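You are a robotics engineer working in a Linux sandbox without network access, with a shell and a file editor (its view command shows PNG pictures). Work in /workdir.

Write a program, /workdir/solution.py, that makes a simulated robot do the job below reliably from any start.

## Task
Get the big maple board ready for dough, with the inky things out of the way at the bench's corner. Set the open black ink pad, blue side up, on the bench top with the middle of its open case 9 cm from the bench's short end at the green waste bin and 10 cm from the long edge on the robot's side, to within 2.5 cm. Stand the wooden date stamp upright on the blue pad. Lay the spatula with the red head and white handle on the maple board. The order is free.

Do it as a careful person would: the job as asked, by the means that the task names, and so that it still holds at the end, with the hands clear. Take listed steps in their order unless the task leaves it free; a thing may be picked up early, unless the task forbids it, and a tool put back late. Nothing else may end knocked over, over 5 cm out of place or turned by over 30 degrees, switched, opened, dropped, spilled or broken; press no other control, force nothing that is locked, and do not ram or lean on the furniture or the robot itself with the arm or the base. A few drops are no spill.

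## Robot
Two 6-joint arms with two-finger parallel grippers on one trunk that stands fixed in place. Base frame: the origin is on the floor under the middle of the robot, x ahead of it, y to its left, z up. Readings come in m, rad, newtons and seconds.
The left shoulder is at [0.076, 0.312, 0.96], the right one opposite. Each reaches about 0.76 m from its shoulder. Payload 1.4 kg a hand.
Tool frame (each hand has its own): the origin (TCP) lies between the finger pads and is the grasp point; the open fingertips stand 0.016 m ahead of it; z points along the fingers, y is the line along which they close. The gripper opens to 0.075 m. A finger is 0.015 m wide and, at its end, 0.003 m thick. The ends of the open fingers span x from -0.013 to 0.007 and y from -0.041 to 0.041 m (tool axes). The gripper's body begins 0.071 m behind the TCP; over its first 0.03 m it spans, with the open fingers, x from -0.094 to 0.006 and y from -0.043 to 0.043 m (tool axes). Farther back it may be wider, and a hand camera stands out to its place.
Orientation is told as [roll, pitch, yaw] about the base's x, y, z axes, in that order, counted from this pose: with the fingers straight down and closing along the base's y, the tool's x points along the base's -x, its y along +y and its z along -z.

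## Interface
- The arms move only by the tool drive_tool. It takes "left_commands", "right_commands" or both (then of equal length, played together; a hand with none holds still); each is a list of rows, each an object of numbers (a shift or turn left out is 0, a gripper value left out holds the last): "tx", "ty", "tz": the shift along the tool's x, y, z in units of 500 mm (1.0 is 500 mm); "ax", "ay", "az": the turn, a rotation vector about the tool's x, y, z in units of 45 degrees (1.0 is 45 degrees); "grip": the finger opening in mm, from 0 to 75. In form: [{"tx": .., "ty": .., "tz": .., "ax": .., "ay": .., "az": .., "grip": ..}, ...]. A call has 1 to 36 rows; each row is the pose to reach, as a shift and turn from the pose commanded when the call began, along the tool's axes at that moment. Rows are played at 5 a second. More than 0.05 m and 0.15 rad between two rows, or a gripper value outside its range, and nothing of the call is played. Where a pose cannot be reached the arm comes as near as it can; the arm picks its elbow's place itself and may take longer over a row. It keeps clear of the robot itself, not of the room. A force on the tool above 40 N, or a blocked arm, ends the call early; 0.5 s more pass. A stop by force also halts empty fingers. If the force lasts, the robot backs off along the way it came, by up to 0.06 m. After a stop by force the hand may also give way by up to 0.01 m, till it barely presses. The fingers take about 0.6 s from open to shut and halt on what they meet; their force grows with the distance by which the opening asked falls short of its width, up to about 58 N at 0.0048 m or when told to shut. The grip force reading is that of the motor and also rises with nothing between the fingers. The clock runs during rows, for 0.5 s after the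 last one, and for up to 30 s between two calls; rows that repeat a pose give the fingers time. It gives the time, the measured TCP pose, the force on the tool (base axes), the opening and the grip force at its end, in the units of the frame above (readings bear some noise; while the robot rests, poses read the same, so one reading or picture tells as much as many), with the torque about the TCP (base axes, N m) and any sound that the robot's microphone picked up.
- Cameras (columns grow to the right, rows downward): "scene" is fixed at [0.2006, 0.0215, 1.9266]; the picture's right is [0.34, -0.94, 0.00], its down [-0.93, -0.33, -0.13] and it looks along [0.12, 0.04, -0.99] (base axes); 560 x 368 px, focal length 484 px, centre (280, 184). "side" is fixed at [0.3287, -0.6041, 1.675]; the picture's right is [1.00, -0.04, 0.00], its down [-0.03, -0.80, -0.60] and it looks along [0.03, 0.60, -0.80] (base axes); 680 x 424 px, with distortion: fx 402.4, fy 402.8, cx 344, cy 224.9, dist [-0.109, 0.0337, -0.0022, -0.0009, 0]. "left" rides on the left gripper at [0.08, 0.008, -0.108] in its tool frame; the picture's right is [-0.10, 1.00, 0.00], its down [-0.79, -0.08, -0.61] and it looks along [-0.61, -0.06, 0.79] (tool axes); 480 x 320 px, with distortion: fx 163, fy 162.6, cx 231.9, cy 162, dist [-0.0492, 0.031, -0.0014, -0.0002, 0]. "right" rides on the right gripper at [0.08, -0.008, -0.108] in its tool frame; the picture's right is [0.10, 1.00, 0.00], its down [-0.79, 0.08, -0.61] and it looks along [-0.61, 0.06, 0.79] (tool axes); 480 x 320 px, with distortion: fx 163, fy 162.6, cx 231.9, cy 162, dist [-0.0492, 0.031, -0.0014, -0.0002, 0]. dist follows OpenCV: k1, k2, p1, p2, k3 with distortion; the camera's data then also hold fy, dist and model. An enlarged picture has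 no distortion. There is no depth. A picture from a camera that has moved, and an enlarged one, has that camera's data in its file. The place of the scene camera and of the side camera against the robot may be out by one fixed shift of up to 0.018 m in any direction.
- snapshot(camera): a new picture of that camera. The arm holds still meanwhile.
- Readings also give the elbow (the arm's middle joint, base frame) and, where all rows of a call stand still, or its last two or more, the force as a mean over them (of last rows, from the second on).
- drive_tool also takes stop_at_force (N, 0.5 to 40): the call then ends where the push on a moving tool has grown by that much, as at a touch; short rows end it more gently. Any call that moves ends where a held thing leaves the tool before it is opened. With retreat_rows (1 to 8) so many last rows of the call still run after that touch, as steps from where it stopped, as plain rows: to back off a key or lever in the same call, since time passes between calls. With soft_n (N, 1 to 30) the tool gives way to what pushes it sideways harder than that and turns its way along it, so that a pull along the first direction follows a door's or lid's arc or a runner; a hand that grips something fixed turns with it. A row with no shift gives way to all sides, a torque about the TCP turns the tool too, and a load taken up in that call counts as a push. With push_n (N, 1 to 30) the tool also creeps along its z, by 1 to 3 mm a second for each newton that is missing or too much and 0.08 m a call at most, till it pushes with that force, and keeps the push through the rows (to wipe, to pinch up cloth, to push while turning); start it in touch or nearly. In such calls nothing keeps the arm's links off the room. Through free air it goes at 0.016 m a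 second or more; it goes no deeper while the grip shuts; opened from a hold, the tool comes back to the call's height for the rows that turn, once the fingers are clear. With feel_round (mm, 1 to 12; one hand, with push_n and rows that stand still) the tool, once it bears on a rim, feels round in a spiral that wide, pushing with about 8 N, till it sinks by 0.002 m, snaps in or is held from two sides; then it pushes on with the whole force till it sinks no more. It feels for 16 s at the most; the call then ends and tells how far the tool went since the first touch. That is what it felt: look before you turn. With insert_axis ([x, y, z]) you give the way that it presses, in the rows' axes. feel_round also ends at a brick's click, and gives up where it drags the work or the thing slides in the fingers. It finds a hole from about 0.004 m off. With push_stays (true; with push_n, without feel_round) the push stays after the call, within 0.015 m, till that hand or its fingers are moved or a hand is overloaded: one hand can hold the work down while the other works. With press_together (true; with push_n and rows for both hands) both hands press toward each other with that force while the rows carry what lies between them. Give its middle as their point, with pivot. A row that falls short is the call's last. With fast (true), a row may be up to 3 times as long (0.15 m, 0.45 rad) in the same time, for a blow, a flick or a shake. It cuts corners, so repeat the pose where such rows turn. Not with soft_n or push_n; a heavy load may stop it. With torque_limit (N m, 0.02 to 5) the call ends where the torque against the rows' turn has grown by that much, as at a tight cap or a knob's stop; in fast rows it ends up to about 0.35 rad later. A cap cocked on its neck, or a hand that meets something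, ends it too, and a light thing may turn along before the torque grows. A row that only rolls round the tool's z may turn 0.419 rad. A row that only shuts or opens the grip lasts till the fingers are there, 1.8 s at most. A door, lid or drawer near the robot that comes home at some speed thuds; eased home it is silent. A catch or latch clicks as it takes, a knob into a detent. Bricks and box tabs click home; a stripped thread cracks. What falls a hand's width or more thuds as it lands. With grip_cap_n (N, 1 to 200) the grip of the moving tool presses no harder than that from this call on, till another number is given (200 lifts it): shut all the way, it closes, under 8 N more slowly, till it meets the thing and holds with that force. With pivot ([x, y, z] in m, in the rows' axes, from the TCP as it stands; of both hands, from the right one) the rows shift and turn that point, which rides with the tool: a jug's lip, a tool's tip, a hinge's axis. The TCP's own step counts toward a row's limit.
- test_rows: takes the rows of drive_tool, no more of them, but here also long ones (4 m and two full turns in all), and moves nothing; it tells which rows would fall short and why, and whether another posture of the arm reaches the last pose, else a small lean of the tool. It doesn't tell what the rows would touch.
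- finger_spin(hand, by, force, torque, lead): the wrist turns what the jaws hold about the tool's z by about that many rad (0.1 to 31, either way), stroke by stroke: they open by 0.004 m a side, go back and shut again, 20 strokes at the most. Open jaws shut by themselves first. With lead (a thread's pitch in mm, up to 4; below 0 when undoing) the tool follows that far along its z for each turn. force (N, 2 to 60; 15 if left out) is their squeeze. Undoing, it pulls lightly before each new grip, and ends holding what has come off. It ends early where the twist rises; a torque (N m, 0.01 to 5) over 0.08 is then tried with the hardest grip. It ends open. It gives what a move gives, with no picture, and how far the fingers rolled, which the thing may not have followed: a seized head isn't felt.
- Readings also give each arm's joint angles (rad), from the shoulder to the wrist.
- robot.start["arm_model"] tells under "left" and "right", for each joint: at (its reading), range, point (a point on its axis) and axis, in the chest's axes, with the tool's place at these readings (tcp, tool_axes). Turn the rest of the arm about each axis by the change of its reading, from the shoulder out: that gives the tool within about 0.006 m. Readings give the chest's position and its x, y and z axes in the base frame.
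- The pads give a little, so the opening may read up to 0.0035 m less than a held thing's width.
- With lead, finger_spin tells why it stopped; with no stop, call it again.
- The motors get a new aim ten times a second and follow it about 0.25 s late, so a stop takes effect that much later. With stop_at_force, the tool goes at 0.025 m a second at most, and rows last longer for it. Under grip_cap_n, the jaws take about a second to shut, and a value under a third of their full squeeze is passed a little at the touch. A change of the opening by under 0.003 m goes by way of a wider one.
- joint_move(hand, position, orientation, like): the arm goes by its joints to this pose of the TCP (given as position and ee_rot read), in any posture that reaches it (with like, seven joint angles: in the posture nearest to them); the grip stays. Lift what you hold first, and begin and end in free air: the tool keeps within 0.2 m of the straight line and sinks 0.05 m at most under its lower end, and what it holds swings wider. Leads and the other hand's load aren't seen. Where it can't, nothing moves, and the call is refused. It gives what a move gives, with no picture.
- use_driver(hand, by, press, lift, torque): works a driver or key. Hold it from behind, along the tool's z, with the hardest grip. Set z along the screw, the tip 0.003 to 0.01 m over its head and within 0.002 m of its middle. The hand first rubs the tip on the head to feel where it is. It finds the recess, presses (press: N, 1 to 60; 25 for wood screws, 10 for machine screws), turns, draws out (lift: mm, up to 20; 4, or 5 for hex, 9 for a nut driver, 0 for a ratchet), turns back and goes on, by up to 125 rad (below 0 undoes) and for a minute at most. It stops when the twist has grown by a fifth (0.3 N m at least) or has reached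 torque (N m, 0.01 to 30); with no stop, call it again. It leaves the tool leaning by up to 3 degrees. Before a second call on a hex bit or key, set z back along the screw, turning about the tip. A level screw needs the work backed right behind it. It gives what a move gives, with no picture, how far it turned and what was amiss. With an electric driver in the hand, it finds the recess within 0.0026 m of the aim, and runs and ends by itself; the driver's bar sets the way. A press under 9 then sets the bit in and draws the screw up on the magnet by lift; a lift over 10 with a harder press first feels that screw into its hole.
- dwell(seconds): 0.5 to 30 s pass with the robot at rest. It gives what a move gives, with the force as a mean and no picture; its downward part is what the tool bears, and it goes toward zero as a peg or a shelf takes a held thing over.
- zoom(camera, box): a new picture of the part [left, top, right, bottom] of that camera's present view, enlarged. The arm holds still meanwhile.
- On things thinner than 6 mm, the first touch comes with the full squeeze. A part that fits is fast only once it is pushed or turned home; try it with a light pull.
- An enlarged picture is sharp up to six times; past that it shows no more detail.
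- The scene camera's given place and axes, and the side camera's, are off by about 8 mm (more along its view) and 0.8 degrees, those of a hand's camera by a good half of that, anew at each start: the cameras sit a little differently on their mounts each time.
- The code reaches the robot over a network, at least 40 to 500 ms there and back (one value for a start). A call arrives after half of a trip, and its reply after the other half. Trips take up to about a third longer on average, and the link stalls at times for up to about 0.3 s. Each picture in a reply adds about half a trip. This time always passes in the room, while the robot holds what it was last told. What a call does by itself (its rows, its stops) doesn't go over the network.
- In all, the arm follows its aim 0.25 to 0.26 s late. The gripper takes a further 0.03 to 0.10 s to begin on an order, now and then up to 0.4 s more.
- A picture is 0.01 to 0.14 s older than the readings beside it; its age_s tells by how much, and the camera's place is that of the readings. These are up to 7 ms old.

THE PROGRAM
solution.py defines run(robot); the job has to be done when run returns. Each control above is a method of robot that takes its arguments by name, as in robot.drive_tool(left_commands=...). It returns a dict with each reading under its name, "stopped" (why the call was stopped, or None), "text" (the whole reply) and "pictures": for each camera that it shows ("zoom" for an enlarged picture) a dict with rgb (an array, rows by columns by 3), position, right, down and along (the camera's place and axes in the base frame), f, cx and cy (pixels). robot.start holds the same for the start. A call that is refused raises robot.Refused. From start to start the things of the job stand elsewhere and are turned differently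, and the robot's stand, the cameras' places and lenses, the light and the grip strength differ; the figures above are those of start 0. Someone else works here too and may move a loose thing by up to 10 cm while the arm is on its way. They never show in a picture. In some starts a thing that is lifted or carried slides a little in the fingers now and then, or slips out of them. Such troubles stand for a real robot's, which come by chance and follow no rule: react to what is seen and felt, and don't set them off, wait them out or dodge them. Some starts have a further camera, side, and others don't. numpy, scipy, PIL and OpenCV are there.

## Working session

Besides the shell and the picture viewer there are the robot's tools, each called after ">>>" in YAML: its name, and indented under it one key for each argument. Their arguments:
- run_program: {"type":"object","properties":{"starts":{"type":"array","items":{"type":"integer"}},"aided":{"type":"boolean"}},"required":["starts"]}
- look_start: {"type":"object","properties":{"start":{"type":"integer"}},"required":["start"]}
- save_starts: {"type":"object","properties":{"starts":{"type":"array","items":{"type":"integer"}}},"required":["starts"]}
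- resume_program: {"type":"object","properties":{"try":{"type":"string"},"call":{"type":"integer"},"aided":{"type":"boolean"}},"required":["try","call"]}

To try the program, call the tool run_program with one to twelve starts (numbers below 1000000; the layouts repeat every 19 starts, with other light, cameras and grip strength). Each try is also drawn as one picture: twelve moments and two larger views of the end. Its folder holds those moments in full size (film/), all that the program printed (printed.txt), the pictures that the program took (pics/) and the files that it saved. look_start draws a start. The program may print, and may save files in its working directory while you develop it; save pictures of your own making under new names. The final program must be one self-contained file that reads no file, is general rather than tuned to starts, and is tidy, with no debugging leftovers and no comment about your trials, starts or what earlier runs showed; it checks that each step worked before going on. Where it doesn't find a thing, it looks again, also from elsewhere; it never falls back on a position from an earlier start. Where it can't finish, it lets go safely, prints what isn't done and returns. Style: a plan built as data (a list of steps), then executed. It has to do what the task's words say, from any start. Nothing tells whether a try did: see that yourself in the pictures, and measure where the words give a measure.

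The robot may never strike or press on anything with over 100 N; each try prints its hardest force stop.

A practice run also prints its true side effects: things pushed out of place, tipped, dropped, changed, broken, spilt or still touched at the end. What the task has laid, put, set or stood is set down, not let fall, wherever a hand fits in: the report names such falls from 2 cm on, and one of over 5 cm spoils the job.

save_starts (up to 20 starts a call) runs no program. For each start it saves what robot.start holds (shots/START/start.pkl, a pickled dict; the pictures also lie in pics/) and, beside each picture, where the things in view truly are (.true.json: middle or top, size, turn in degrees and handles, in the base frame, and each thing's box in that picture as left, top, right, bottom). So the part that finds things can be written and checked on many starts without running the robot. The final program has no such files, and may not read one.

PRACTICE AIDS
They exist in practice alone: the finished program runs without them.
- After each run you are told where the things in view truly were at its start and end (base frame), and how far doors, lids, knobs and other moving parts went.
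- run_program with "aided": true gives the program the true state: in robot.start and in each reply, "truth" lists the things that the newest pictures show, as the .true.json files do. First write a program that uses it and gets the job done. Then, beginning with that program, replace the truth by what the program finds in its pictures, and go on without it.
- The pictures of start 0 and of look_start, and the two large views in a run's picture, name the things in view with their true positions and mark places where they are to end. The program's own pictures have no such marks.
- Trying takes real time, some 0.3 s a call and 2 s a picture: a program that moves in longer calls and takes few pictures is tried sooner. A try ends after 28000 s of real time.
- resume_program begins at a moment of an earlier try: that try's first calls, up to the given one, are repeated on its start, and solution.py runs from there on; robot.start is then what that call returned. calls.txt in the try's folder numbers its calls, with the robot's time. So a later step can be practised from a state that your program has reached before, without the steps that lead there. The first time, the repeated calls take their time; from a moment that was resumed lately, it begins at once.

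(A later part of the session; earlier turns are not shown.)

```bash
cd /workdir && wc -l src/*.py && ls runs | tail -20 && cat src/a_geometry.py src/b_vision.py
```

```text
  125 src/a_geometry.py
  243 src/b_vision.py
  130 src/c_finders.py
  189 src/d_arm.py
  149 src/e_planner.py
  283 src/f_worker.py
   76 src/g_plan.py
 1195 total
008_start22
008_start25
008_start27
008_start33
008_start35
008_start38
011_start0
012_start0
012_start12
012_start25
012_start33
012_start46
012_start51
012_start7
012_start9
013_start0
014_start0
014_start33
014_start5
014_start7
"""Clears the maple board: ink pad to the bench's corner, stamp onto the pad, spatula onto the board.

The fixed cameras tell roughly where things are. Each grasp and set-down is then steered by the hand's
own camera, which fits the thing's known outline to the picture. The job itself is the list PLAN.
Poses are 4 x 4 matrices in the base frame; lengths are in metres and angles in radians.
"""
import functools
import itertools
from collections import namedtuple

import cv2
import numpy as np
from scipy.spatial.transform import Rotation

DEG = np.pi / 180
UP = np.array([0.0, 0.0, 1.0])

# Sizes of the furniture and of the things.
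BENCH_HEIGHT = 0.88
BOARD_SIZE = np.array([0.288, 0.53, 0.03])
BOARD_TOP = BENCH_HEIGHT + BOARD_SIZE[2]
FELT_MIDDLE = np.array([0.036, 0.0, 0.014])
FELT_SIZE = np.array([0.058, 0.096])
KNOB_MIDDLE = np.array([0.0, 0.0, 0.062])
HEAD_MIDDLE = np.array([0.081, 0.0, 0.008])
HEAD_SIZE = np.array([0.05, 0.034])

# The task's measure: the pad's middle from the bench's long edge and from its short end.
PAD_GOAL = np.array([0.10, 0.09, 0.0])


class Trouble(Exception):
    """A step did not go as planned; the hands are cleared and it is looked at anew."""


# ---------------------------------------------------------------- poses

def turn(axis, angle):
    c, s = np.cos(angle), np.sin(angle)
    i, j = {"x": (1, 2), "y": (2, 0), "z": (0, 1)}[axis]
    matrix = np.eye(3)
    matrix[i, i], matrix[i, j], matrix[j, i], matrix[j, j] = c, -s, s, c
    return matrix


def pose(place=(0, 0, 0), axes=np.eye(3)):
    matrix = np.eye(4)
    matrix[:3, :3], matrix[:3, 3] = axes, place
    return matrix


def level(place, yaw):
    return pose(place, turn("z", yaw))


def place_of(frame):
    return frame[:3, 3].copy()


def yaw_of(frame):
    return np.arctan2(frame[1, 0] - frame[0, 1], frame[0, 0] + frame[1, 1])


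def tilt_of(frame):
    return np.arccos(np.clip(frame[2, 2], -1, 1))


def shifted(frame, shift):
    return pose(frame[:3, 3] + shift, frame[:3, :3])


def inverse(frame):
    return pose(-frame[:3, :3].T @ frame[:3, 3], frame[:3, :3].T)


def apply(frame, points):
    return np.asarray(points) @ frame[:3, :3].T + frame[:3, 3]


def difference(a, b):
    """Shift and rotation vector, in base axes, that lead from pose a to pose b."""
    return np.r_[b[:3, 3] - a[:3, 3], Rotation.from_matrix(b[:3, :3] @ a[:3, :3].T).as_rotvec()]


def moved(frame, change):
    return pose(frame[:3, 3] + change[:3], Rotation.from_rotvec(change[3:]).as_matrix() @ frame[:3, :3])


def apart(a, b, shift, angle):
    """How many steps of that shift and angle lie between two poses."""
    change = difference(a, b)
    return max(norm(change[:3]) / shift, norm(change[3:]) / angle)


def line(a, b, step):
    count = max(int(np.ceil(apart(a, b, step, 4 * step))), 1)
    return [moved(a, difference(a, b) * k / count) for k in range(1, count + 1)]


def at_height(frame, height):
    return shifted(frame, UP * (height - frame[2, 3]))


def wrap(angle, period=2 * np.pi):
    return (angle + period / 2) % period - period / 2


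def norm(vector):
    return np.linalg.norm(vector, axis=-1)


def box(xs, ys, zs):
    return np.array(list(itertools.product(xs, ys, zs)), float)


def bevelled(xs, ys, zs, bevel):
    spans = np.array([xs, ys, zs], float)
    return np.vstack([box(*(spans + np.outer(1 - face, [bevel, -bevel]))) for face in np.eye(3)])


def lathe(*rings):
    angles = np.arange(20) * np.pi / 10
    return np.array([(r * np.cos(a), r * np.sin(a), z) for z, r in rings for a in angles])


# ---------------------------------------------------------------- pictures

def blur(image, sigma):
    return cv2.GaussianBlur(image, (0, 0), sigma)


def sample(image, pixels, outside=0):
    """The image's values at an array of (column, row) places."""
    flat = np.clip(pixels, -9999, 9999).astype(np.float32).reshape(len(pixels), -1, 2)
    values = cv2.remap(image, flat, None, cv2.INTER_LINEAR, borderValue=outside)
    return values.reshape(pixels.shape[:-1] + image.shape[2:])


class View:
    """A picture without distortion, its camera's pose and the pixels that are of no use."""

    def __init__(self, rgb, camera, focal, centre, blind):
        self.rgb, self.camera, self.focal, self.centre, self.blind = rgb, camera, focal, centre, blind
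        self.eye = place_of(camera)
        red, green, blue = np.moveaxis(np.log(rgb.astype(np.float32) + 20), 2, 0)
        self.light = blur((red + green + blue) / 3, 0.8)
        self.red = blur(red - green, 1.2)
        self.yellow = blur(green - blue, 1.2)
        self.tones = np.dstack([self.light, 2.5 * self.red, 2.5 * self.yellow])
        gx, gy = (cv2.Sobel(self.tones, -1, *order, scale=0.125) for order in ((1, 0), (0, 1)))
        xx, yy, xy = (gx * gx).sum(2), (gy * gy).sum(2), (gx * gy).sum(2)
        # Edge directions as doubled angles: nearly of length 1 on clear edges, 0 on plain areas.
        self.edges = np.dstack([xx - yy, 2 * xy]) * ((1 - blind) / (xx + yy + 0.03 ** 2))[..., None]

    @classmethod
    def of(cls, picture, camera=None):
        rgb, focal = np.ascontiguousarray(picture["rgb"], np.uint8), picture["f"]
        centre = np.array([picture["cx"], picture["cy"]])
        seen = np.ones(rgb.shape[:2], np.float32)
        if picture.get("dist") is not None:
            lens = np.array([[focal, 0, centre[0]], [0, picture.get("fy", focal), centre[1]], [0, 0, 1]])
            plain = np.array([[focal, 0, centre[0]], [0, focal, centre[1]], [0, 0, 1]])
            rgb, seen = (cv2.undistort(image, lens, np.array(picture["dist"], float), None, plain)
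                         for image in (rgb, seen))
        if camera is None:
            camera = pose(picture["position"], np.column_stack([picture[key] for key in ("right", "down", "along")]))
        return cls(rgb, camera, focal, centre, 1 - cv2.erode(seen, np.ones((5, 5)), borderValue=0))

    def shrunk(self, factor):
        if factor > 0.9:
            return self
        rgb, blind = (cv2.resize(image, None, fx=factor, fy=factor, interpolation=cv2.INTER_AREA)
                      for image in (self.rgb, self.blind))
        return View(rgb, self.camera, self.focal * factor, (self.centre + 0.5) * factor - 0.5, blind)

    def depth(self, points):
        return (points - self.eye) @ self.camera[:3, 2]

    def project(self, points):
        local = (points - self.eye) @ self.camera[:3, :3]
        return self.focal * local[..., :2] / np.maximum(local[..., 2:], 1e-4) + self.centre

    def slopes(self, points):
        """How the pixels of the points change with their places (N x 2 x 3)."""
        flat = (self.project(points) - self.centre) / self.focal
        axes = self.camera[:3, :3].T
        return (axes[:2] - flat[..., None] * axes[2]) * (self.focal / self.depth(points))[:, None, None]

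    def rays(self, pixels):
        flat = (np.asarray(pixels) - self.centre) / self.focal
        return flat @ self.camera[:3, :2].T + self.camera[:3, 2]

    def on_plane(self, pixels, height):
        rays = self.rays(pixels)
        return self.eye + rays * (height - self.eye[2]) / np.minimum(rays[..., 2:], -1e-3)

    def shows(self, points):
        return sample(self.blind, self.project(points), 1) < 0.3

    def without(self, parts, margin):
        """The same view, blind where convex parts (arrays of corners) stand in the way."""
        mask = np.zeros(self.blind.shape, np.uint8)
        for part in parts:
            hull = cv2.convexHull(np.clip(self.project(part), -9999, 9999).astype(np.int32))
            width = 2 * margin * self.focal / max(self.depth(part).mean(), 0.05)
            cv2.fillConvexPoly(mask, hull, 1)
            cv2.polylines(mask, [hull], True, 1, int(width) + 3)
        return View(self.rgb, self.camera, self.focal, self.centre, np.maximum(self.blind, mask))


# ---------------------------------------------------------------- fitting outlines

Found = namedtuple("Found", "pose score share")
NOTHING = Found(np.eye(4), 0.0, 0.0)


def merit(found):
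    return found.score * min(found.share + 0.4, 1)


def best_of(found):
    return max(found, key=merit, default=NOTHING)


class Shape:
    """A thing as convex parts. covers[i] lists the parts that hide the outline of part i."""

    def __init__(self, parts, covers, spacing, grain):
        self.parts, self.covers, self.spacing, self.grain = parts, covers, spacing, grain
        self.corners = np.vstack(parts)
        self.low, self.high = self.corners.min(0), self.corners.max(0)
        self.middle = (self.low + self.high) / 2

    def placed(self, frame):
        return [apply(frame, part) for part in self.parts]

    def outline(self, frame, view):
        """Points on the outline as the view's camera sees it, and their outward normals in the picture."""
        eye = apply(inverse(frame), view.eye)
        rims = [self.rim(part, eye) for part in self.parts]
        points, normals = [], []
        for (corners, planes), covers in zip(rims, self.covers):
            sides = np.roll(corners, -1, 0) - corners
            ends = np.cumsum(norm(sides))
            along = np.arange(self.spacing / 2, ends[-1], self.spacing)
            side = np.searchsorted(ends, along)
            dots = corners[side] + sides[side] * (1 - (ends[side] - along) / norm(sides)[side])[:, None]
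            free = np.ones(len(dots), bool)
            for other in covers:
                free &= ((dots - eye) @ rims[other][1].T).max(1) > 0.0008
            points.append(dots[free])
            normals.append(planes[side][free])
        normals = np.vstack(normals) @ frame[:3, :3].T @ view.camera[:3, :2]
        return apply(frame, np.vstack(points)), normals / (norm(normals)[:, None] + 1e-9)

    @staticmethod
    def rim(part, eye):
        """The corners of a convex part's outline and the planes from the eye through its sides."""
        axis = np.clip(eye, part.min(0), part.max(0)) - eye + 1e-6
        axis /= norm(axis)
        first = np.cross(axis, np.eye(3)[np.argmin(abs(axis))])
        rays = part - eye
        flat = rays @ np.column_stack([first, np.cross(axis, first)]) / (rays @ axis)[:, None]
        hull = rays[cv2.convexHull(flat.astype(np.float32), returnPoints=False)[:, 0]]
        planes = np.cross(np.roll(hull, -1, 0), hull)
        return hull + eye, planes / (norm(planes)[:, None] + 1e-12)


def doubled(normals):
    return np.column_stack([normals[:, 0] ** 2 - normals[:, 1] ** 2, 2 * normals[:, 0] * normals[:, 1]])


def rate(view, shape, frame):
    """How well the outline lies on edges of the picture, and which share of it can be seen."""
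    points, normals = shape.outline(frame, view)
    seen = view.shows(points)
    if seen.sum() < 8:
        return Found(frame, 0.0, 0.0)
    pixels = view.project(points[seen])[:, None] + normals[seen, None] * np.array([[-1.0], [0.0], [1.0]])
    agreement = (sample(view.edges, pixels) * doubled(normals[seen])[:, None]).sum(2).max(1)
    return Found(frame, float(agreement.mean()), float(seen.mean()))


def refine(view, shape, frame, doubt, reaches=(4, 3, 2, 1.5, 1, 1)):
    """Pulls the outline onto the nearest edges. doubt: how far each of the pose's six values may be off."""
    middle = pose(shape.middle)
    first = now = frame @ middle
    stiffness = np.diag(1 / np.square(doubt))
    grain = shape.grain * view.focal / max(view.depth(place_of(now)), 0.08)
    for reach in reaches:
        points, normals = shape.outline(now @ inverse(middle), view)
        seen = view.shows(points)
        if seen.sum() < 8:
            break
        points, normals = points[seen], normals[seen]
        span = int(np.clip(reach * grain, 2, 30)) + 1
        offsets = np.arange(-span - 1, span + 1.1, 0.5)
        pixels = view.project(points)[:, None] + normals[:, None] * offsets[:, None]
        aside = normals[:, None, ::-1] * [1.5, -1.5]
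        tones = sum(sample(view.tones, pixels + k * aside) for k in (-1, 0, 1)) / 3
        strength = norm(tones[:, 4:] - tones[:, :-4]) * (sample(view.blind, pixels[:, 2:-2], 1) < 0.3)
        best = np.argmax(strength * np.exp(-(offsets[2:-2] / span) ** 2), 1)
        misses, strength = offsets[2:-2][best], strength[np.arange(len(best)), best]
        pulls = np.einsum("ni,nij->nj", normals, view.slopes(points))
        jacobian = np.hstack([pulls, np.cross(points - place_of(now), pulls)])
        change, trust = np.zeros(6), strength ** 2 / (strength ** 2 + 0.06 ** 2) / (0.7 * span) ** 2
        for scale in (span, span / 2, span / 4, span / 4):
            weighted = jacobian.T * trust / (1 + ((misses - jacobian @ change) / scale) ** 2) ** 2
            change = np.linalg.solve(weighted @ jacobian + stiffness,
                                     weighted @ misses + stiffness @ difference(now, first))
        now = moved(now, change)
    return rate(view, shape, now @ inverse(middle))


def search(view, shape, guesses, radius, doubt, keep=6):
    """Slides the outline of each guessed pose over the picture; gives the best matches, refined."""
    middles = np.array([apply(guess, shape.middle) for guess in guesses])
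    small = view.shrunk(max(np.median(view.depth(middles)), 0.08) / (view.focal * shape.grain))
    edges = blur(small.edges, 1.3)
    steps = np.arange(-int(radius / shape.grain / 2), int(radius / shape.grain / 2) + 1)
    grid = np.stack(np.meshgrid(steps, steps), -1).reshape(-1, 2) * 2 * shape.grain
    grid, spread, matches = grid[norm(grid) <= radius], np.diag(np.square(doubt[:3])), []
    for guess, middle in zip(guesses, middles):
        if view.depth(middle) < 0.04:
            continue
        points, normals = shape.outline(guess, small)
        slides = grid * small.focal / small.depth(middle)
        values = sample(edges, small.project(points)[:, None] + slides)
        scores = np.einsum("nsk,nk->s", values, doubled(normals)) / len(points)
        slope = small.slopes(middle[None])[0]
        shift = spread @ slope.T @ np.linalg.solve(slope @ spread @ slope.T, slides[np.argmax(scores)])
        matches.append((scores.max(), shifted(guess, shift)))
    matches.sort(key=lambda match: -match[0])
    found = [refine(view, shape, frame, doubt) for _, frame in matches[:keep]]
    return sorted(found, key=merit, reverse=True)


def doubts(across, height, tilt, yaw):
    return np.array([across, across, height, tilt * DEG, tilt * DEG, yaw * DEG])


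# Through a fixed camera a resting thing is level and at a known height; a hand's camera sits less surely.
RESTING = doubts(0.03, 0.0005, 0.1, 10)
LOOSE = doubts(0.02, 0.015, 5, 10)

PAD = Shape([box((-0.072, 0), (-0.055, 0.055), (0, 0.008)), box((0, 0.072), (-0.055, 0.055), (0, 0.016)),
             box((0.007, 0.065), (-0.048, 0.048), (0.0135, 0.014))], [[1], [0], []], 0.006, 0.0018)
STAMP = Shape([bevelled((-0.031, 0.031), (-0.015, 0.015), (0.0022, 0.0182), 0.002),
               lathe((0.0182, 0.009), (0.0363, 0.0069)),
               lathe((0.0363, 0.0069), (0.055, 0.0144), (0.06, 0.0159), (0.065, 0.0157), (0.07, 0.014),
                     (0.074, 0.0102), (0.078, 0.0005))], [[1, 2], [2], [1]], 0.003, 0.0012)
SPATULA = Shape([np.vstack([box((0.051, 0.101), (-0.018, 0.018), (0, 0.008)), box([0.1205], [0], (0, 0.008))]),
                 box((-0.1205, 0.051), (-0.008, 0.008), (0, 0.008))], [[], [0]], 0.005, 0.0015)




def fingertips(gap):
    """The ends of both fingers as the hand's camera sees them, in the tool's frame."""
    wedge = np.array([(4, 0.5, 16), (4, 2.9, 16), (4, 5.7, 1), (4, -4.3, 1)]) / 1000
    return Shape([(wedge + [0, gap / 2, 0]) * [1, side, 1] for side in (-1, 1)], [[], []], 0.0008, 0.0005)


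def gripper(gap):
    """The parts of the gripper that stand in its camera's way, in the tool's frame."""
    finger = np.vstack([box((0, 0.006), (0, 0.003), [0.016]), box((-0.075, -0.012), (0, 0.026), [-0.06])])
    body = box((-0.094, -0.012), (-0.03 - gap / 2, 0.03 + gap / 2), (-0.14, -0.056))
    return [(finger + [0, gap / 2, 0]) * [1, side, 1] for side in (-1, 1)] + [body]
```

```bash
cd /workdir && cat src/c_finders.py src/d_arm.py
```

```text
# ---------------------------------------------------------------- finding things in one view

def blobs(view, mask, height, least_area):
    """Middles of the largest patches of a mask, taken to lie at that height within the arms' range."""
    count, labels, stats, _ = cv2.connectedComponentsWithStats((mask & (view.blind < 0.3)).astype(np.uint8))
    middles = []
    for label in 1 + np.argsort(-stats[1:count, cv2.CC_STAT_AREA])[:8]:
        points = view.on_plane(np.argwhere(labels == label)[:, ::-1], height)
        area = cv2.contourArea(cv2.convexHull(points[:, :2].astype(np.float32)))
        if area > least_area and norm(points.mean(0)[:2]) < 1.0:
            middles.append(points.mean(0))
    return middles[:3]


def is_blue(view):
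    return view.yellow < -0.2


def is_red(view):
    return (view.red > 0.3) & (view.red - view.yellow > 0.35)


def find_by_colour(view, shape, mask, spot, size, support, doubt, step):
    """Finds a flat thing by its coloured spot; support tells the height of the surface at a place."""
    found, patch = [], spot + box(*np.outer(size, np.linspace(-0.4, 0.4, 5)), [0])
    for rough in blobs(view, mask, BOARD_TOP, 0.0005):
        guesses = []
        for yaw in np.arange(0, 360, step) * DEG:
            offset = turn("z", yaw) @ spot
            place = view.on_plane(view.project(rough), support(rough - offset) + spot[2])
            guesses.append(level(place - offset, yaw))
        found += [one for one in search(view, shape, guesses, 0.03, doubt)
                  if sample(mask.astype(np.float32), view.project(apply(one.pose, patch))).mean() > 0.2]
    return best_of(found)


def find_pad(view, support, doubt, places):
    return find_by_colour(view, PAD, is_blue(view), FELT_MIDDLE, FELT_SIZE, support, doubt, 10)


def find_spatula(view, support, doubt, places):
    return find_by_colour(view, SPATULA, is_red(view), HEAD_MIDDLE, HEAD_SIZE, support, doubt, 3)


def find_stamp(view, support, doubt, places):
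    """The stamp has the colour of the wood it stands on, so its outline is tried around each of the places."""
    found = []
    for place in places[view.shows(places)]:
        guesses = [level(place, yaw) for yaw in np.arange(0, 180, 15) * DEG]
        found += search(view, STAMP, guesses, 0.07, doubt, keep=2)
    return best_of(found)


def ground_plan(view, frame, half, cell):
    """A square of the frame's plane as seen from above: its points, their tones and where they are seen."""
    steps = np.arange(-half, half, cell)
    points = apply(frame, np.stack(np.meshgrid(steps, steps, [0.0], indexing="ij"), -1)[:, :, 0])
    return points, sample(view.tones, view.project(points)), view.shows(points)


def window_mean(image, rows, columns):
    """For each cell, the image's mean over a window given by its offsets (from, to) from that cell."""
    pad = int(np.abs([rows, columns]).max()) + 1
    sums = cv2.integral(np.pad(image.astype(np.float64), pad))
    height, width = image.shape

    def corner(row, column):
        return sums[pad + row:pad + row + height, pad + column:pad + column + width]

    total = corner(rows[1], columns[1]) - corner(rows[0], columns[1]) - corner(rows[1], columns[0])
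    return (total + corner(rows[0], columns[0])) / (np.ptp(rows) * np.ptp(columns))


def woodiness(tones, wood, floor):
    """From 0 on the floor and the robot to 1 on the warmer wood; wood and floor mark areas mostly of each."""
    redness = tones[..., 1] / 2.5
    limits = [np.median(redness[area]) + offset for area, offset in ((wood, -0.06), (floor, 0.045)) if area.any()]
    return np.clip((redness - min(limits, default=0.04)) / 0.03 + 0.5, 0, 1)


def straightness(tones, seen, axis, faint):
    """Near 1 on edges that lie across that axis of a ground plan, and a low guess where nothing is seen."""
    across, along = (np.square(np.gradient(tones, axis=k)).sum(2) for k in (axis, 1 - axis))
    edge = cv2.dilate((across - along) / (across + along + faint ** 2), np.ones((3, 1)[::1 - 2 * axis]))
    return np.where(cv2.erode(seen.astype(np.uint8), np.ones((5, 5))), edge, 0.2)


def find_board(view, near):
    """The board is the rectangle of its size with four edges, plain wood within and the bench around it."""
    cell, found = 0.002, []
    deep, wide = np.round(BOARD_SIZE[:2] / 2 / cell).astype(int)
    for yaw in np.arange(-8, 8.1) * DEG:
        points, tones, seen = ground_plan(view, level([near[0], near[1], BOARD_TOP], yaw), 0.62, cell)
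        likely = seen & (norm(points[..., :2] - near[:2]) < 0.16)
        if not likely.any():
            return NOTHING
        off_bench = seen * (1 - woodiness(tones, likely, seen & (points[..., 0] < near[0] - 0.25)))
        strange = seen * np.clip(norm((tones - np.median(tones[likely], 0)) / [0.5, 0.2, 0.25]) - 1, 0, 1)
        score = 0.0
        for axis, order, along, reach in ((0, 1, (-wide, wide), deep), (1, -1, (-deep, deep), wide)):
            edge = straightness(tones, seen, axis, 0.03)
            for sign in (-1, 1):
                line, within, beyond = ((sorted(sign * (reach + np.array(band))), along)[::order]
                                        for band in ((0, 1), (-14, -3), (4, 9)))
                clear = (1 - window_mean(off_bench, *beyond) ** 2) * (1 - window_mean(strange, *within)) ** 2
                score = score + np.sqrt(np.clip(window_mean(edge, *line) * clear, 0, 1)) / 4
        score *= 1 - window_mean(strange, (-deep, deep), (-wide, wide))
        best = np.unravel_index(np.argmax(score), score.shape)
        found.append(Found(level(points[best], yaw), float(score[best]), 1.0))
    return best_of(found)


def find_corner(view, near, length):
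    """The bench's near right corner: wood lies ahead and to the left of it, and ends at two straight edges."""
    cell, found = 0.002, []
    along = (0, int(length / cell))
    for yaw in np.arange(-8, 8.1) * DEG:
        points, tones, seen = ground_plan(view, level([near[0], near[1], BENCH_HEIGHT], yaw), 0.2 + length, cell)
        ahead = points[..., :2] - near[:2]
        wood = woodiness(tones, seen & (norm(ahead - 0.12) < 0.1), seen & (norm(ahead - [-0.12, 0.1]) < 0.12))
        score = 1.0
        for axis, order in ((0, 1), (1, -1)):
            line, *bands = ((band, along)[::order] for band in ((0, 1), (0, 40), (-15, -2)))
            within, beyond = (window_mean((wood - 0.5) * seen, *band) / (window_mean(seen, *band) + 0.05)
                              for band in bands)
            edge = window_mean(straightness(tones, seen, axis, 0.08), *line)
            score = score * np.sqrt(np.clip(within - beyond, 0, 1) * np.clip(edge, 0, 1))
        best = np.unravel_index(np.argmax(blur(score, 1)), score.shape)
        found.append(Found(level(points[best], yaw), float(np.sqrt(score[best])), 1.0))
    return best_of(found)


# ---------------------------------------------------------------- cameras and arms

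class Camera:
    """One of the robot's cameras; pose is where it is now taken to be."""

    def __init__(self, robot, name):
        self.robot, self.name = robot, name
        self.first = View.of(robot.start["pictures"][name])
        self.pose = self.first.camera

    def view(self):
        return View.of(self.robot.snapshot(camera=self.name)["pictures"][self.name], self.pose)

    def close_up(self, place, radius):
        local, size = apply(inverse(self.pose), place), np.array(self.first.blind.shape[::-1])
        half = np.minimum(size * radius * self.first.focal / local[2] / size[1], size / 2)
        middle = np.clip(self.first.focal * local[:2] / local[2] + self.first.centre, half, size - half)
        reply = self.robot.zoom(camera=self.name, box=np.r_[middle - half, middle + half].astype(int).tolist())
        return View.of(reply["pictures"]["zoom"], self.pose)


DOWN = np.diag([-1.0, 1.0, -1.0])
FINGERTIP = np.array([0.004, 0.0, 0.016])
WIDE_OPEN = 0.075
SHOULDER, UPPER_ARM, FOREARM, WRIST = 0.02, 0.264, np.hypot(0.245, 0.06), 0.074
ELBOW_KINK, FULL_SPAN = np.arctan2(0.06, 0.245), 0.509
HAND = np.array([0.044, 0.0, 0.1663])
JOINT_LIMITS = np.array([[-2.55, -1.5, 0.1, -1.52, -1.4, -2.04], [2.55, 2.0, 2.9, 1.52, 1.4, 2.04]])
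SAFE_HEIGHT = 1.05


def attitude(heading, lean, roll=0.0):
    """The tool's axes when the fingers lean from straight down toward that heading."""
    return turn("z", heading) @ turn("y", -lean) @ turn("z", roll) @ DOWN


class Arm:
    """Moves one arm. Its methods take true poses, which differ from the motors' readings by correction."""

    def __init__(self, robot, name):
        self.robot, self.name, self.side = robot, name, 1 if name == "left" else -1
        self.base = np.array([0.06, 0.3 * self.side, 0.96])
        self.correction, self.trim = np.zeros(6), np.zeros(6)
        self.opening, self.parked = WIDE_OPEN, False
        self.read(robot.start)
        self.command = self.reading
        self.camera = Camera(robot, name)
        self.mount = inverse(self.reading) @ self.camera.pose

    def read(self, reply):
        axes = Rotation.from_euler("xyz", reply[f"{self.name}_ee_rot"]).as_matrix() @ DOWN
        self.reading, self.gap = pose(reply[f"{self.name}_position"], axes), reply[f"{self.name}_finger_gap"]

    @property
    def pose(self):
        return moved(self.reading, self.correction)

    def pin(self, seen, known):
        """Corrects the hand's heading and place so that a landmark seen from it lies where it is known to be."""
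        from_tool = inverse(self.pose) @ seen
        self.correction[5] += wrap(yaw_of(known) - yaw_of(seen))
        self.correction[:2] += difference(self.pose @ from_tool, known)[:2]

    def joints(self, frame):
        """The joint angles nearest to a pose as the motors reckon it, and how far it is from their limits."""
        wrist = apply(frame, -HAND) - self.base
        swing = np.arctan2(wrist[1], wrist[0])
        axes = turn("z", -swing) @ frame[:3, :3]
        pitch, aside = np.arctan2(-axes[2, 2], axes[0, 2]), np.arcsin(0.999999 * axes[1, 2])
        out, up = np.hypot(*wrist[:2]) - SHOULDER - WRIST * np.cos(pitch), wrist[2] + WRIST * np.sin(pitch)
        span = min(max(np.hypot(out, up), 0.1), FULL_SPAN)
        bend = np.arccos((span ** 2 - UPPER_ARM ** 2 - FOREARM ** 2) / (2 * UPPER_ARM * FOREARM))
        shoulder = np.arctan2(out, up) - np.arctan2(FOREARM * np.sin(bend), UPPER_ARM + FOREARM * np.cos(bend))
        rest = (turn("y", pitch) @ turn("z", aside)).T @ axes
        angles = np.array([swing, shoulder, bend + ELBOW_KINK, pitch - shoulder - bend - ELBOW_KINK + np.pi / 2,
                           aside, np.arctan2(rest[2, 1], rest[1, 1])])
        reserve = min(*(angles - JOINT_LIMITS[0]), *(JOINT_LIMITS[1] - angles), 6 * (FULL_SPAN - np.hypot(out, up)))
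        return np.clip(angles, *JOINT_LIMITS), reserve

    def tool_at(self, angles):
        swing, shoulder, elbow, wrist, aside, roll = angles
        forearm, pitch = shoulder + elbow - ELBOW_KINK, shoulder + elbow + wrist - np.pi / 2
        out = SHOULDER + UPPER_ARM * np.sin(shoulder) + FOREARM * np.sin(forearm) + WRIST * np.cos(pitch)
        up = UPPER_ARM * np.cos(shoulder) + FOREARM * np.cos(forearm) - WRIST * np.sin(pitch)
        axes = turn("z", swing) @ turn("y", pitch) @ turn("z", aside) @ turn("x", roll) @ turn("y", np.pi / 2)
        return pose(self.base + turn("z", swing) @ [out, 0, up] + axes @ HAND, axes)

    def reserve(self, frame):
        return self.joints(moved(frame, -self.correction))[1]

    def bearing(self, frame):
        return np.arctan2(frame[1, 3] - self.base[1], frame[0, 3] - self.base[0])

    def within_reach(self, frame):
        """The pose itself, or where that is too far, one that leans outward and is drawn in."""
        outward = turn("z", self.bearing(frame))[:, 0]
        others = [moved(frame, k * np.r_[-0.003 * outward, np.cross(outward, UP) * DEG]) for k in range(30)]
        return max(others, key=lambda other: min(self.reserve(other), 0.03))

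    def play(self, postures):
        """Drives through lists of joint angles, one row each."""
        frames, units = [self.tool_at(angles) for angles in postures], np.repeat([0.5, 45 * DEG], 3)
        for first in range(0, len(frames), 36):
            part = frames[first:first + 36]
            changes = [difference(np.eye(4), inverse(self.command) @ frame) / units for frame in part]
            rows = [dict(zip(("tx", "ty", "tz", "ax", "ay", "az"), change.tolist()), grip=1000 * float(self.opening))
                    for change in changes]
            reply = self.robot.drive_tool(**{f"{self.name}_commands": rows})
            self.read(reply)
            self.command, self.parked = self.reading if reply["stopped"] else part[-1], False
            if reply["stopped"]:
                raise Trouble(f"the {self.name} arm stopped: {reply['stopped']}")

    def follow(self, frames, step):
        """Goes in straight lines through the poses, by so much a row."""
        way = [self.command]
        for frame in frames:
            way += line(way[-1], moved(moved(frame, -self.correction), self.trim), step)
        self.play([self.joints(frame)[0] for frame in way[1:] + way[-1:]])

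    def go(self, target, step=0.015, within=None):
        """Goes straight to the pose; given within, it makes up for sag and friction till it is that near."""
        self.follow([target], step)
        for _ in range(4 if within else 0):
            if apart(self.pose, target, within, 12 * within) < 1:
                break
            self.adjust(0.9 * difference(self.pose, target))
            self.follow([target], step)

    def adjust(self, change):
        limit = np.repeat([0.02, 0.08], 3)
        self.trim = np.clip(self.trim + change, -limit, limit)

    def swing(self, *targets):
        """Goes through the poses by turning all joints evenly."""
        way, self.trim = [self.joints(self.command)[0]], np.zeros(6)
        for target in targets:
            angles = self.joints(moved(target, -self.correction))[0]
            fine = [self.tool_at(between) for between in np.linspace(way[-1], angles, 21)]
            rows = 20 * max(apart(a, b, 0.04, 0.135) for a, b in zip(fine, fine[1:]))
            way += list(np.linspace(way[-1], angles, int(rows) + 2)[1:])
        self.play(way[1:] + way[-1:])

    def set_fingers(self, opening):
        self.opening = opening
        self.play([self.joints(self.command)[0]] * 4)

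    def touch_down(self, target, beyond):
        """Sinks toward the pose until the tool is held up, at most so far beyond it, and eases off there."""
        height = min(self.pose[2, 3] - 0.007, target[2, 3] + beyond)
        self.go(at_height(target, height), 0.005)
        free_lag = self.pose[2, 3] - height
        while self.pose[2, 3] - height < free_lag + 0.006:
            if self.pose[2, 3] < target[2, 3] - beyond:
                raise Trouble(f"the {self.name} hand felt nothing beneath it")
            height -= 0.004
            self.adjust(0.4 * difference(self.pose, target) * [1, 1, 0, 0, 0, 0])
            self.go(at_height(target, height), 0.005)
        self.go(at_height(target, self.pose[2, 3] - free_lag - 0.002), 0.005)

    def rise(self, height=SAFE_HEIGHT):
        """Straight up off the surface, then on to a height where the hand clears everything."""
        if self.pose[2, 3] < height - 0.015:
            clear = at_height(self.pose, min(self.pose[2, 3] + 0.05, height))
            self.follow([self.within_reach(clear), self.within_reach(at_height(clear, height))], 0.02)

    def drawn_in(self, bearing):
        return pose(self.base + turn("z", bearing) @ [0.26, 0, 0.11], attitude(bearing, 22 * DEG))

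    def park(self, bearing=110 * DEG):
        self.rise()
        self.swing(self.drawn_in(self.bearing(self.pose)), self.drawn_in(self.side * bearing))
        self.parked = True

    def view(self):
        self.camera.pose = self.pose @ self.mount
        return self.camera.view().without([apply(self.pose, part) for part in gripper(self.gap)], 0.0015)

    def find_fingers(self):
        """Tells from where the fingertips show how the camera sits on the hand."""
        tips, self.camera.pose = fingertips(self.gap), self.mount
        view = self.camera.close_up(tips.middle, 0.044)
        guesses = [pose(k * view.camera[:3, 2]) for k in np.linspace(-0.012, 0.012, 7)]
        found = best_of(search(view, tips, guesses, 0.013, doubts(0.005, 0.005, 0.5, 0.5)))
        if found.score > 0.55:
            self.mount = shifted(self.mount, tips.middle - apply(found.pose, tips.middle))
        return found.score > 0.55
```

```bash
cd /workdir && cat src/e_planner.py src/g_plan.py
```

```text
# ---------------------------------------------------------------- the things and how they are held

# grips: (cost, the tool's pose in the thing's frame); spare_grips only serve to fetch the thing to a better spot;
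# width: the finger gaps that tell of a good hold; flat things are pinched with the fingertips resting beside them.
Thing = namedtuple("Thing", "name shape finder grips spare_grips opening width flat")


def pinch(tip, heading, lean, bank=0):
    axes = turn("x", bank * DEG) @ attitude(heading * DEG, lean * DEG)
    return pose(tip - axes @ FINGERTIP, axes)


def knob_grips(headings, leans, rolls, shortfalls):
    """With a strong lean the hand is rolled and held a little high, which keeps its camera off the board."""
    return [(abs(lean - 36) / 50 + abs(roll) / 24 + 150 * short,
             pose(KNOB_MIDDLE, attitude(heading * DEG, lean * DEG, roll * DEG)) @ pose((-abs(roll) / 2e4, 0, -short)))
            for heading, lean, roll, short in itertools.product(headings, leans, rolls, shortfalls)]


RIM_GRIPS = [(abs(lean - 26) / 50 + abs(skew) / 12 + heading / 360, pinch((along, side, 0.003), heading + skew, lean))
             for side in (-0.054, 0.054) for along, heading in ((-0.021, 0), (-0.04, 180))
             for skew in range(-16, 17, 8) for lean in range(18, 60, 4)]
KNOB_GRIPS = knob_grips(range(0, 360, 10), range(12, 62, 4), (-12, 0, 12), [0])
FAR_KNOB_GRIPS = knob_grips(range(0, 360, 8), range(64, 84, 2), (-36, -28, -18, 18, 28, 36), (0, 0.005))
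HANDLE_GRIPS = [(abs(lean - 12) / 50 + abs(bank) / 10 + 200 * abs(aside), pinch((0.016, aside, 0), heading, lean, bank))
                for heading in (0, 180) for lean in range(0, 50, 6) for bank in range(-18, 19, 6)
                for aside in (-0.004, 0, 0.004)]

INK_PAD = Thing("ink pad", PAD, find_pad, RIM_GRIPS, [], 0.028, (0.0007, 0.006), True)
DATE_STAMP = Thing("date stamp", STAMP, find_stamp, KNOB_GRIPS, FAR_KNOB_GRIPS, 0.07, (0.024, 0.038), False)
RED_SPATULA = Thing("spatula", SPATULA, find_spatula, HANDLE_GRIPS, [], 0.032, (0.01, 0.021), True)
THINGS = [INK_PAD, DATE_STAMP, RED_SPATULA]


# ---------------------------------------------------------------- choosing grips, places and ways

Choice = namedtuple("Choice", "cost arm grip goal")
IMPOSSIBLE = 20.0
LIFT = 0.02


def hand_balls(arm, opening):
    """Balls (x, y, z, radius in the tool's frame) that fill the fingers, the gripper, the wrist and the camera."""
    finger = np.array([(0, 0, 7, 5), (-15, 0, -20, 12), (-30, 6, -50, 19), (-60, 6, -55, 18)]) / 1000
    half = np.vstack([finger + [0, opening / 2, 0, 0], np.array([(-15, 25, -85, 22), (-72, 25, -85, 22)]) / 1000])
    rest = np.array([(-44, 0, -125, 40), (-44, 0, -175, 45), (45, 0, -112, 12), (80, 8 * arm.side, -108, 15)])
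    return np.vstack([half, half * [1, -1, 1, 1], rest / 1000])


def carry_height(start, goal):
    return max(start[2, 3], goal[2, 3]) + LIFT


class Planner:
    """Weighs the ways to move one thing among the others. Costs of IMPOSSIBLE and more rule a way out."""

    def __init__(self, where, thing):
        self.thing, self.start, self.corner = thing, where[thing.name], place_of(where["corner"])
        deep, wide, thick = BOARD_SIZE * [0.5, 0.5, 1]
        blocks = [(where["corner"], (0, 0, -1), (1, 3, 0)), (where["board"], (-deep, -wide, -thick), (deep, wide, 0))]
        # Bread and baskets stand behind the board and beyond its left end.
        blocks += [(where["board"], (deep, -1, -thick), (1, 2, 0.1)),
                   (where["board"], (-deep, wide + 0.015, -thick), (1, 2, 0.1))]
        blocks += [(where[other.name], part.min(0), part.max(0))
                   for other in THINGS if other is not thing and other.name in where for part in other.shape.parts]
        self.frames, self.lows, self.highs = (np.array(column, float) for column in zip(*blocks))
        self.tops = np.array([apply(frame, box(*zip(low, high)))[:, 2].max() for frame, low, high in blocks])
        self.load = box(*np.linspace(thing.shape.low, thing.shape.high, 7).T[:2], [0])

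    def distances(self, points):
        """From each block to each point; below zero inside it. The first two blocks are bench and board."""
        local = (points - self.frames[:, None, :3, 3]) @ self.frames[:, :3, :3]
        outside = np.maximum(self.lows[:, None] - local, local - self.highs[:, None])
        return norm(np.maximum(outside, 0)) + np.minimum(outside.max(2), 0)

    def effort(self, arm, tool):
        """Grows as the pose nears the joints' limits or other things."""
        reserve = arm.reserve(tool)
        if reserve < 0.012:
            return IMPOSSIBLE + 100 * (0.012 - reserve)
        balls = hand_balls(arm, self.thing.opening)
        gaps = self.distances(apply(tool, balls[:, :3])) - balls[:, 3]
        if gaps.min() < 0:
            return IMPOSSIBLE - 1000 * gaps.min()
        nearness = np.clip(1 - gaps / 0.03, 0, 1) ** 2
        return 8 * max(0.1 - reserve, 0) + 0.4 * nearness[:2].sum() + 3 * (nearness[2:].max() + nearness[:, -1].max())

    def best_goal(self, arm, grip, goals, limit=np.inf):
        best = Choice(limit, arm, grip, None)
        for cost, goal in sorted(goals, key=lambda one: one[0]):
            for frame in (at_height(goal, carry_height(self.start, goal)), goal):
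                cost += self.effort(arm, frame @ grip) if cost < best.cost else 0
            if cost < best.cost:
                best = Choice(cost, arm, grip, goal)
        return best

    def best_choice(self, arms, grips, goals, earlier):
        """The arm, grip and goal that cost least, keeping to an earlier choice unless another is clearly better."""
        picks, best = [], Choice(IMPOSSIBLE, None, None, None)
        for arm, (cost, grip) in itertools.product(arms, grips):
            cost += self.effort(arm, self.start @ grip)
            if cost < IMPOSSIBLE:
                cost += min(self.effort(arm, shifted(self.start @ grip, 2 * LIFT * UP)), 1.5)
                if earlier:
                    cost += 0.5 * min(apart(earlier.grip, grip, 0.05, 0.4), 2) + (arm is not earlier.arm)
                picks.append(Choice(cost, arm, grip, None))
        for pick in sorted(picks, key=lambda one: one.cost):
            if pick.cost < best.cost:
                whole = self.best_goal(pick.arm, pick.grip, goals, best.cost - pick.cost)
                best = best if whole.goal is None else whole._replace(cost=pick.cost + whole.cost)
        return best if best.arm else None

    def best_way(self, arm, grip, start, goal):
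        """The cost and the tool's poses of a low, level carry that stays over the bench and passes other things."""
        height = carry_height(self.start, goal)
        start, goal = at_height(start, height), at_height(goal, height)
        change, ways = difference(start, goal), []
        aside = np.r_[np.cross(change[:3], UP) / (norm(change[:3]) + 1e-6), 0, 0, 0]
        for bow, first, last in itertools.product(np.linspace(-0.15, 0.15, 11), (0, 0.3), (0.7, 1)):
            stops = [start] + [moved(start, share * change + bow * aside) for share in (first, last)] + [goal]
            frames = [frame for a, b in zip(stops, stops[1:]) for frame in line(a, b, 0.02)]
            gaps = np.array([self.distances(apply(frame, self.load))[self.tops > height - LIFT / 2].min()
                             for frame in frames])
            overhang = max((self.corner + 0.04 - place_of(frame))[:2].max() for frame in frames)
            cost = (min(max(self.effort(arm, frame @ grip) for frame in frames), 10) + 0.05 * len(frames) + abs(bow)
                    + np.sum(np.clip(1 - gaps / 0.04, 0, 1) ** 2) + 100 * max(overhang, 0)
                    + IMPOSSIBLE * (gaps.min() < min(0.006, gaps[0] - 0.001)))
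            ways.append((cost, [frame @ grip for frame in stops]))
        return min(ways, key=lambda way: way[0])


def margin_on_board(board, points):
    """How far the outermost of the points lies within the board's edges."""
    return (BOARD_SIZE[:2] / 2 - abs(apply(inverse(board), points)[..., :2])).min()


def spots_on_board(where, thing, wish):
    """Free places on the board as (cost, pose), the cheaper the nearer to the wished place."""
    planner, spots = Planner(where, thing), []
    for place in apply(where["board"], box(np.linspace(-0.09, 0.03, 5), np.linspace(-0.2, 0.2, 9), [0])):
        for twist in np.arange(-60, 61, 15) * DEG:
            spot = level(place, yaw_of(where[thing.name]) + twist)
            points = apply(spot, planner.load)
            room = min(margin_on_board(where["board"], points), planner.distances(points)[2:].min() - 0.015)
            if room > 0.012:
                spots.append((30 * max(0.06 - room, 0) + 5 * norm((place - wish)[:2]) + 0.5 * abs(twist), spot))
    return spots


# ---------------------------------------------------------------- the job

def pad_goals(where):
    place, square = apply(where["corner"], PAD_GOAL), yaw_of(where["corner"])
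    return [(abs(skew) / 15, level(place, square + (half_turn + skew) * DEG))
            for half_turn in (0, 180) for skew in range(-20, 21, 10)]


def stamp_goals(where):
    return [(abs(skew) / 15, where[INK_PAD.name] @ level(FELT_MIDDLE, (along + skew) * DEG))
            for along in (-90, 90) for skew in range(-18, 19, 6)]


def spatula_goals(where):
    return spots_on_board(where, RED_SPATULA, apply(where["board"], [-0.02, 0.03, 0]))


def pad_is_set(where):
    """Within half the allowance at first; once the stamp stands on it, within the allowance less the doubt."""
    miss = place_of(where[INK_PAD.name]) - apply(where["corner"], PAD_GOAL)
    loaded = DATE_STAMP.name in where and stamp_is_stood(where)
    return norm(miss) < (0.021 if loaded else 0.0125) and tilt_of(where[INK_PAD.name]) < 4 * DEG


def stamp_is_stood(where):
    if INK_PAD.name not in where:
        return False
    on_pad = inverse(where[INK_PAD.name]) @ where[DATE_STAMP.name]
    sole = apply(on_pad, STAMP.parts[0]) - FELT_MIDDLE
    return (abs(sole[:, :2]) < FELT_SIZE / 2 + 0.005).all() and tilt_of(on_pad) < 6 * DEG


def spatula_is_laid(where):
    spatula = where[RED_SPATULA.name]
    return margin_on_board(where["board"], apply(spatula, SPATULA.corners)) > 0.005 and tilt_of(spatula) < 6 * DEG


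Step = namedtuple("Step", "words thing goals holds")
PLAN = [
    Step("set the ink pad at the bench's corner", INK_PAD, pad_goals, pad_is_set),
    Step("stand the date stamp on the blue pad", DATE_STAMP, stamp_goals, stamp_is_stood),
    Step("lay the spatula on the maple board", RED_SPATULA, spatula_goals, spatula_is_laid),
]
ATTEMPTS = 6


def still_open(where):
    return [step for step in PLAN if step.thing.name not in where or not step.holds(where)]


def run(robot):
    worker, attempts = Worker(robot), {step.words: 0 for step in PLAN}

    def attempt(action, *arguments):
        try:
            action(*arguments)
            return True
        except (Trouble, robot.Refused) as trouble:
            print(f"Trouble: {trouble}")
            return False

    ready = any(attempt(worker.get_ready) for _ in range(2))
    while ready and any(attempt(worker.survey) for _ in range(2)):
        steps = [step for step in still_open(worker.where)
                 if attempts[step.words] < ATTEMPTS and step.thing.name in worker.where]
        if not steps:
            break
        attempts[steps[0].words] += 1
        if not attempt(worker.transfer, steps[0].thing, steps[0].goals):
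            attempt(worker.let_go)
            worker.forget(steps[0].thing)
    attempt(worker.clear_hands)
    undone = [step.words for step in still_open(worker.where)]
    print("Not done: " + "; ".join(undone) if undone else "All done.")
```

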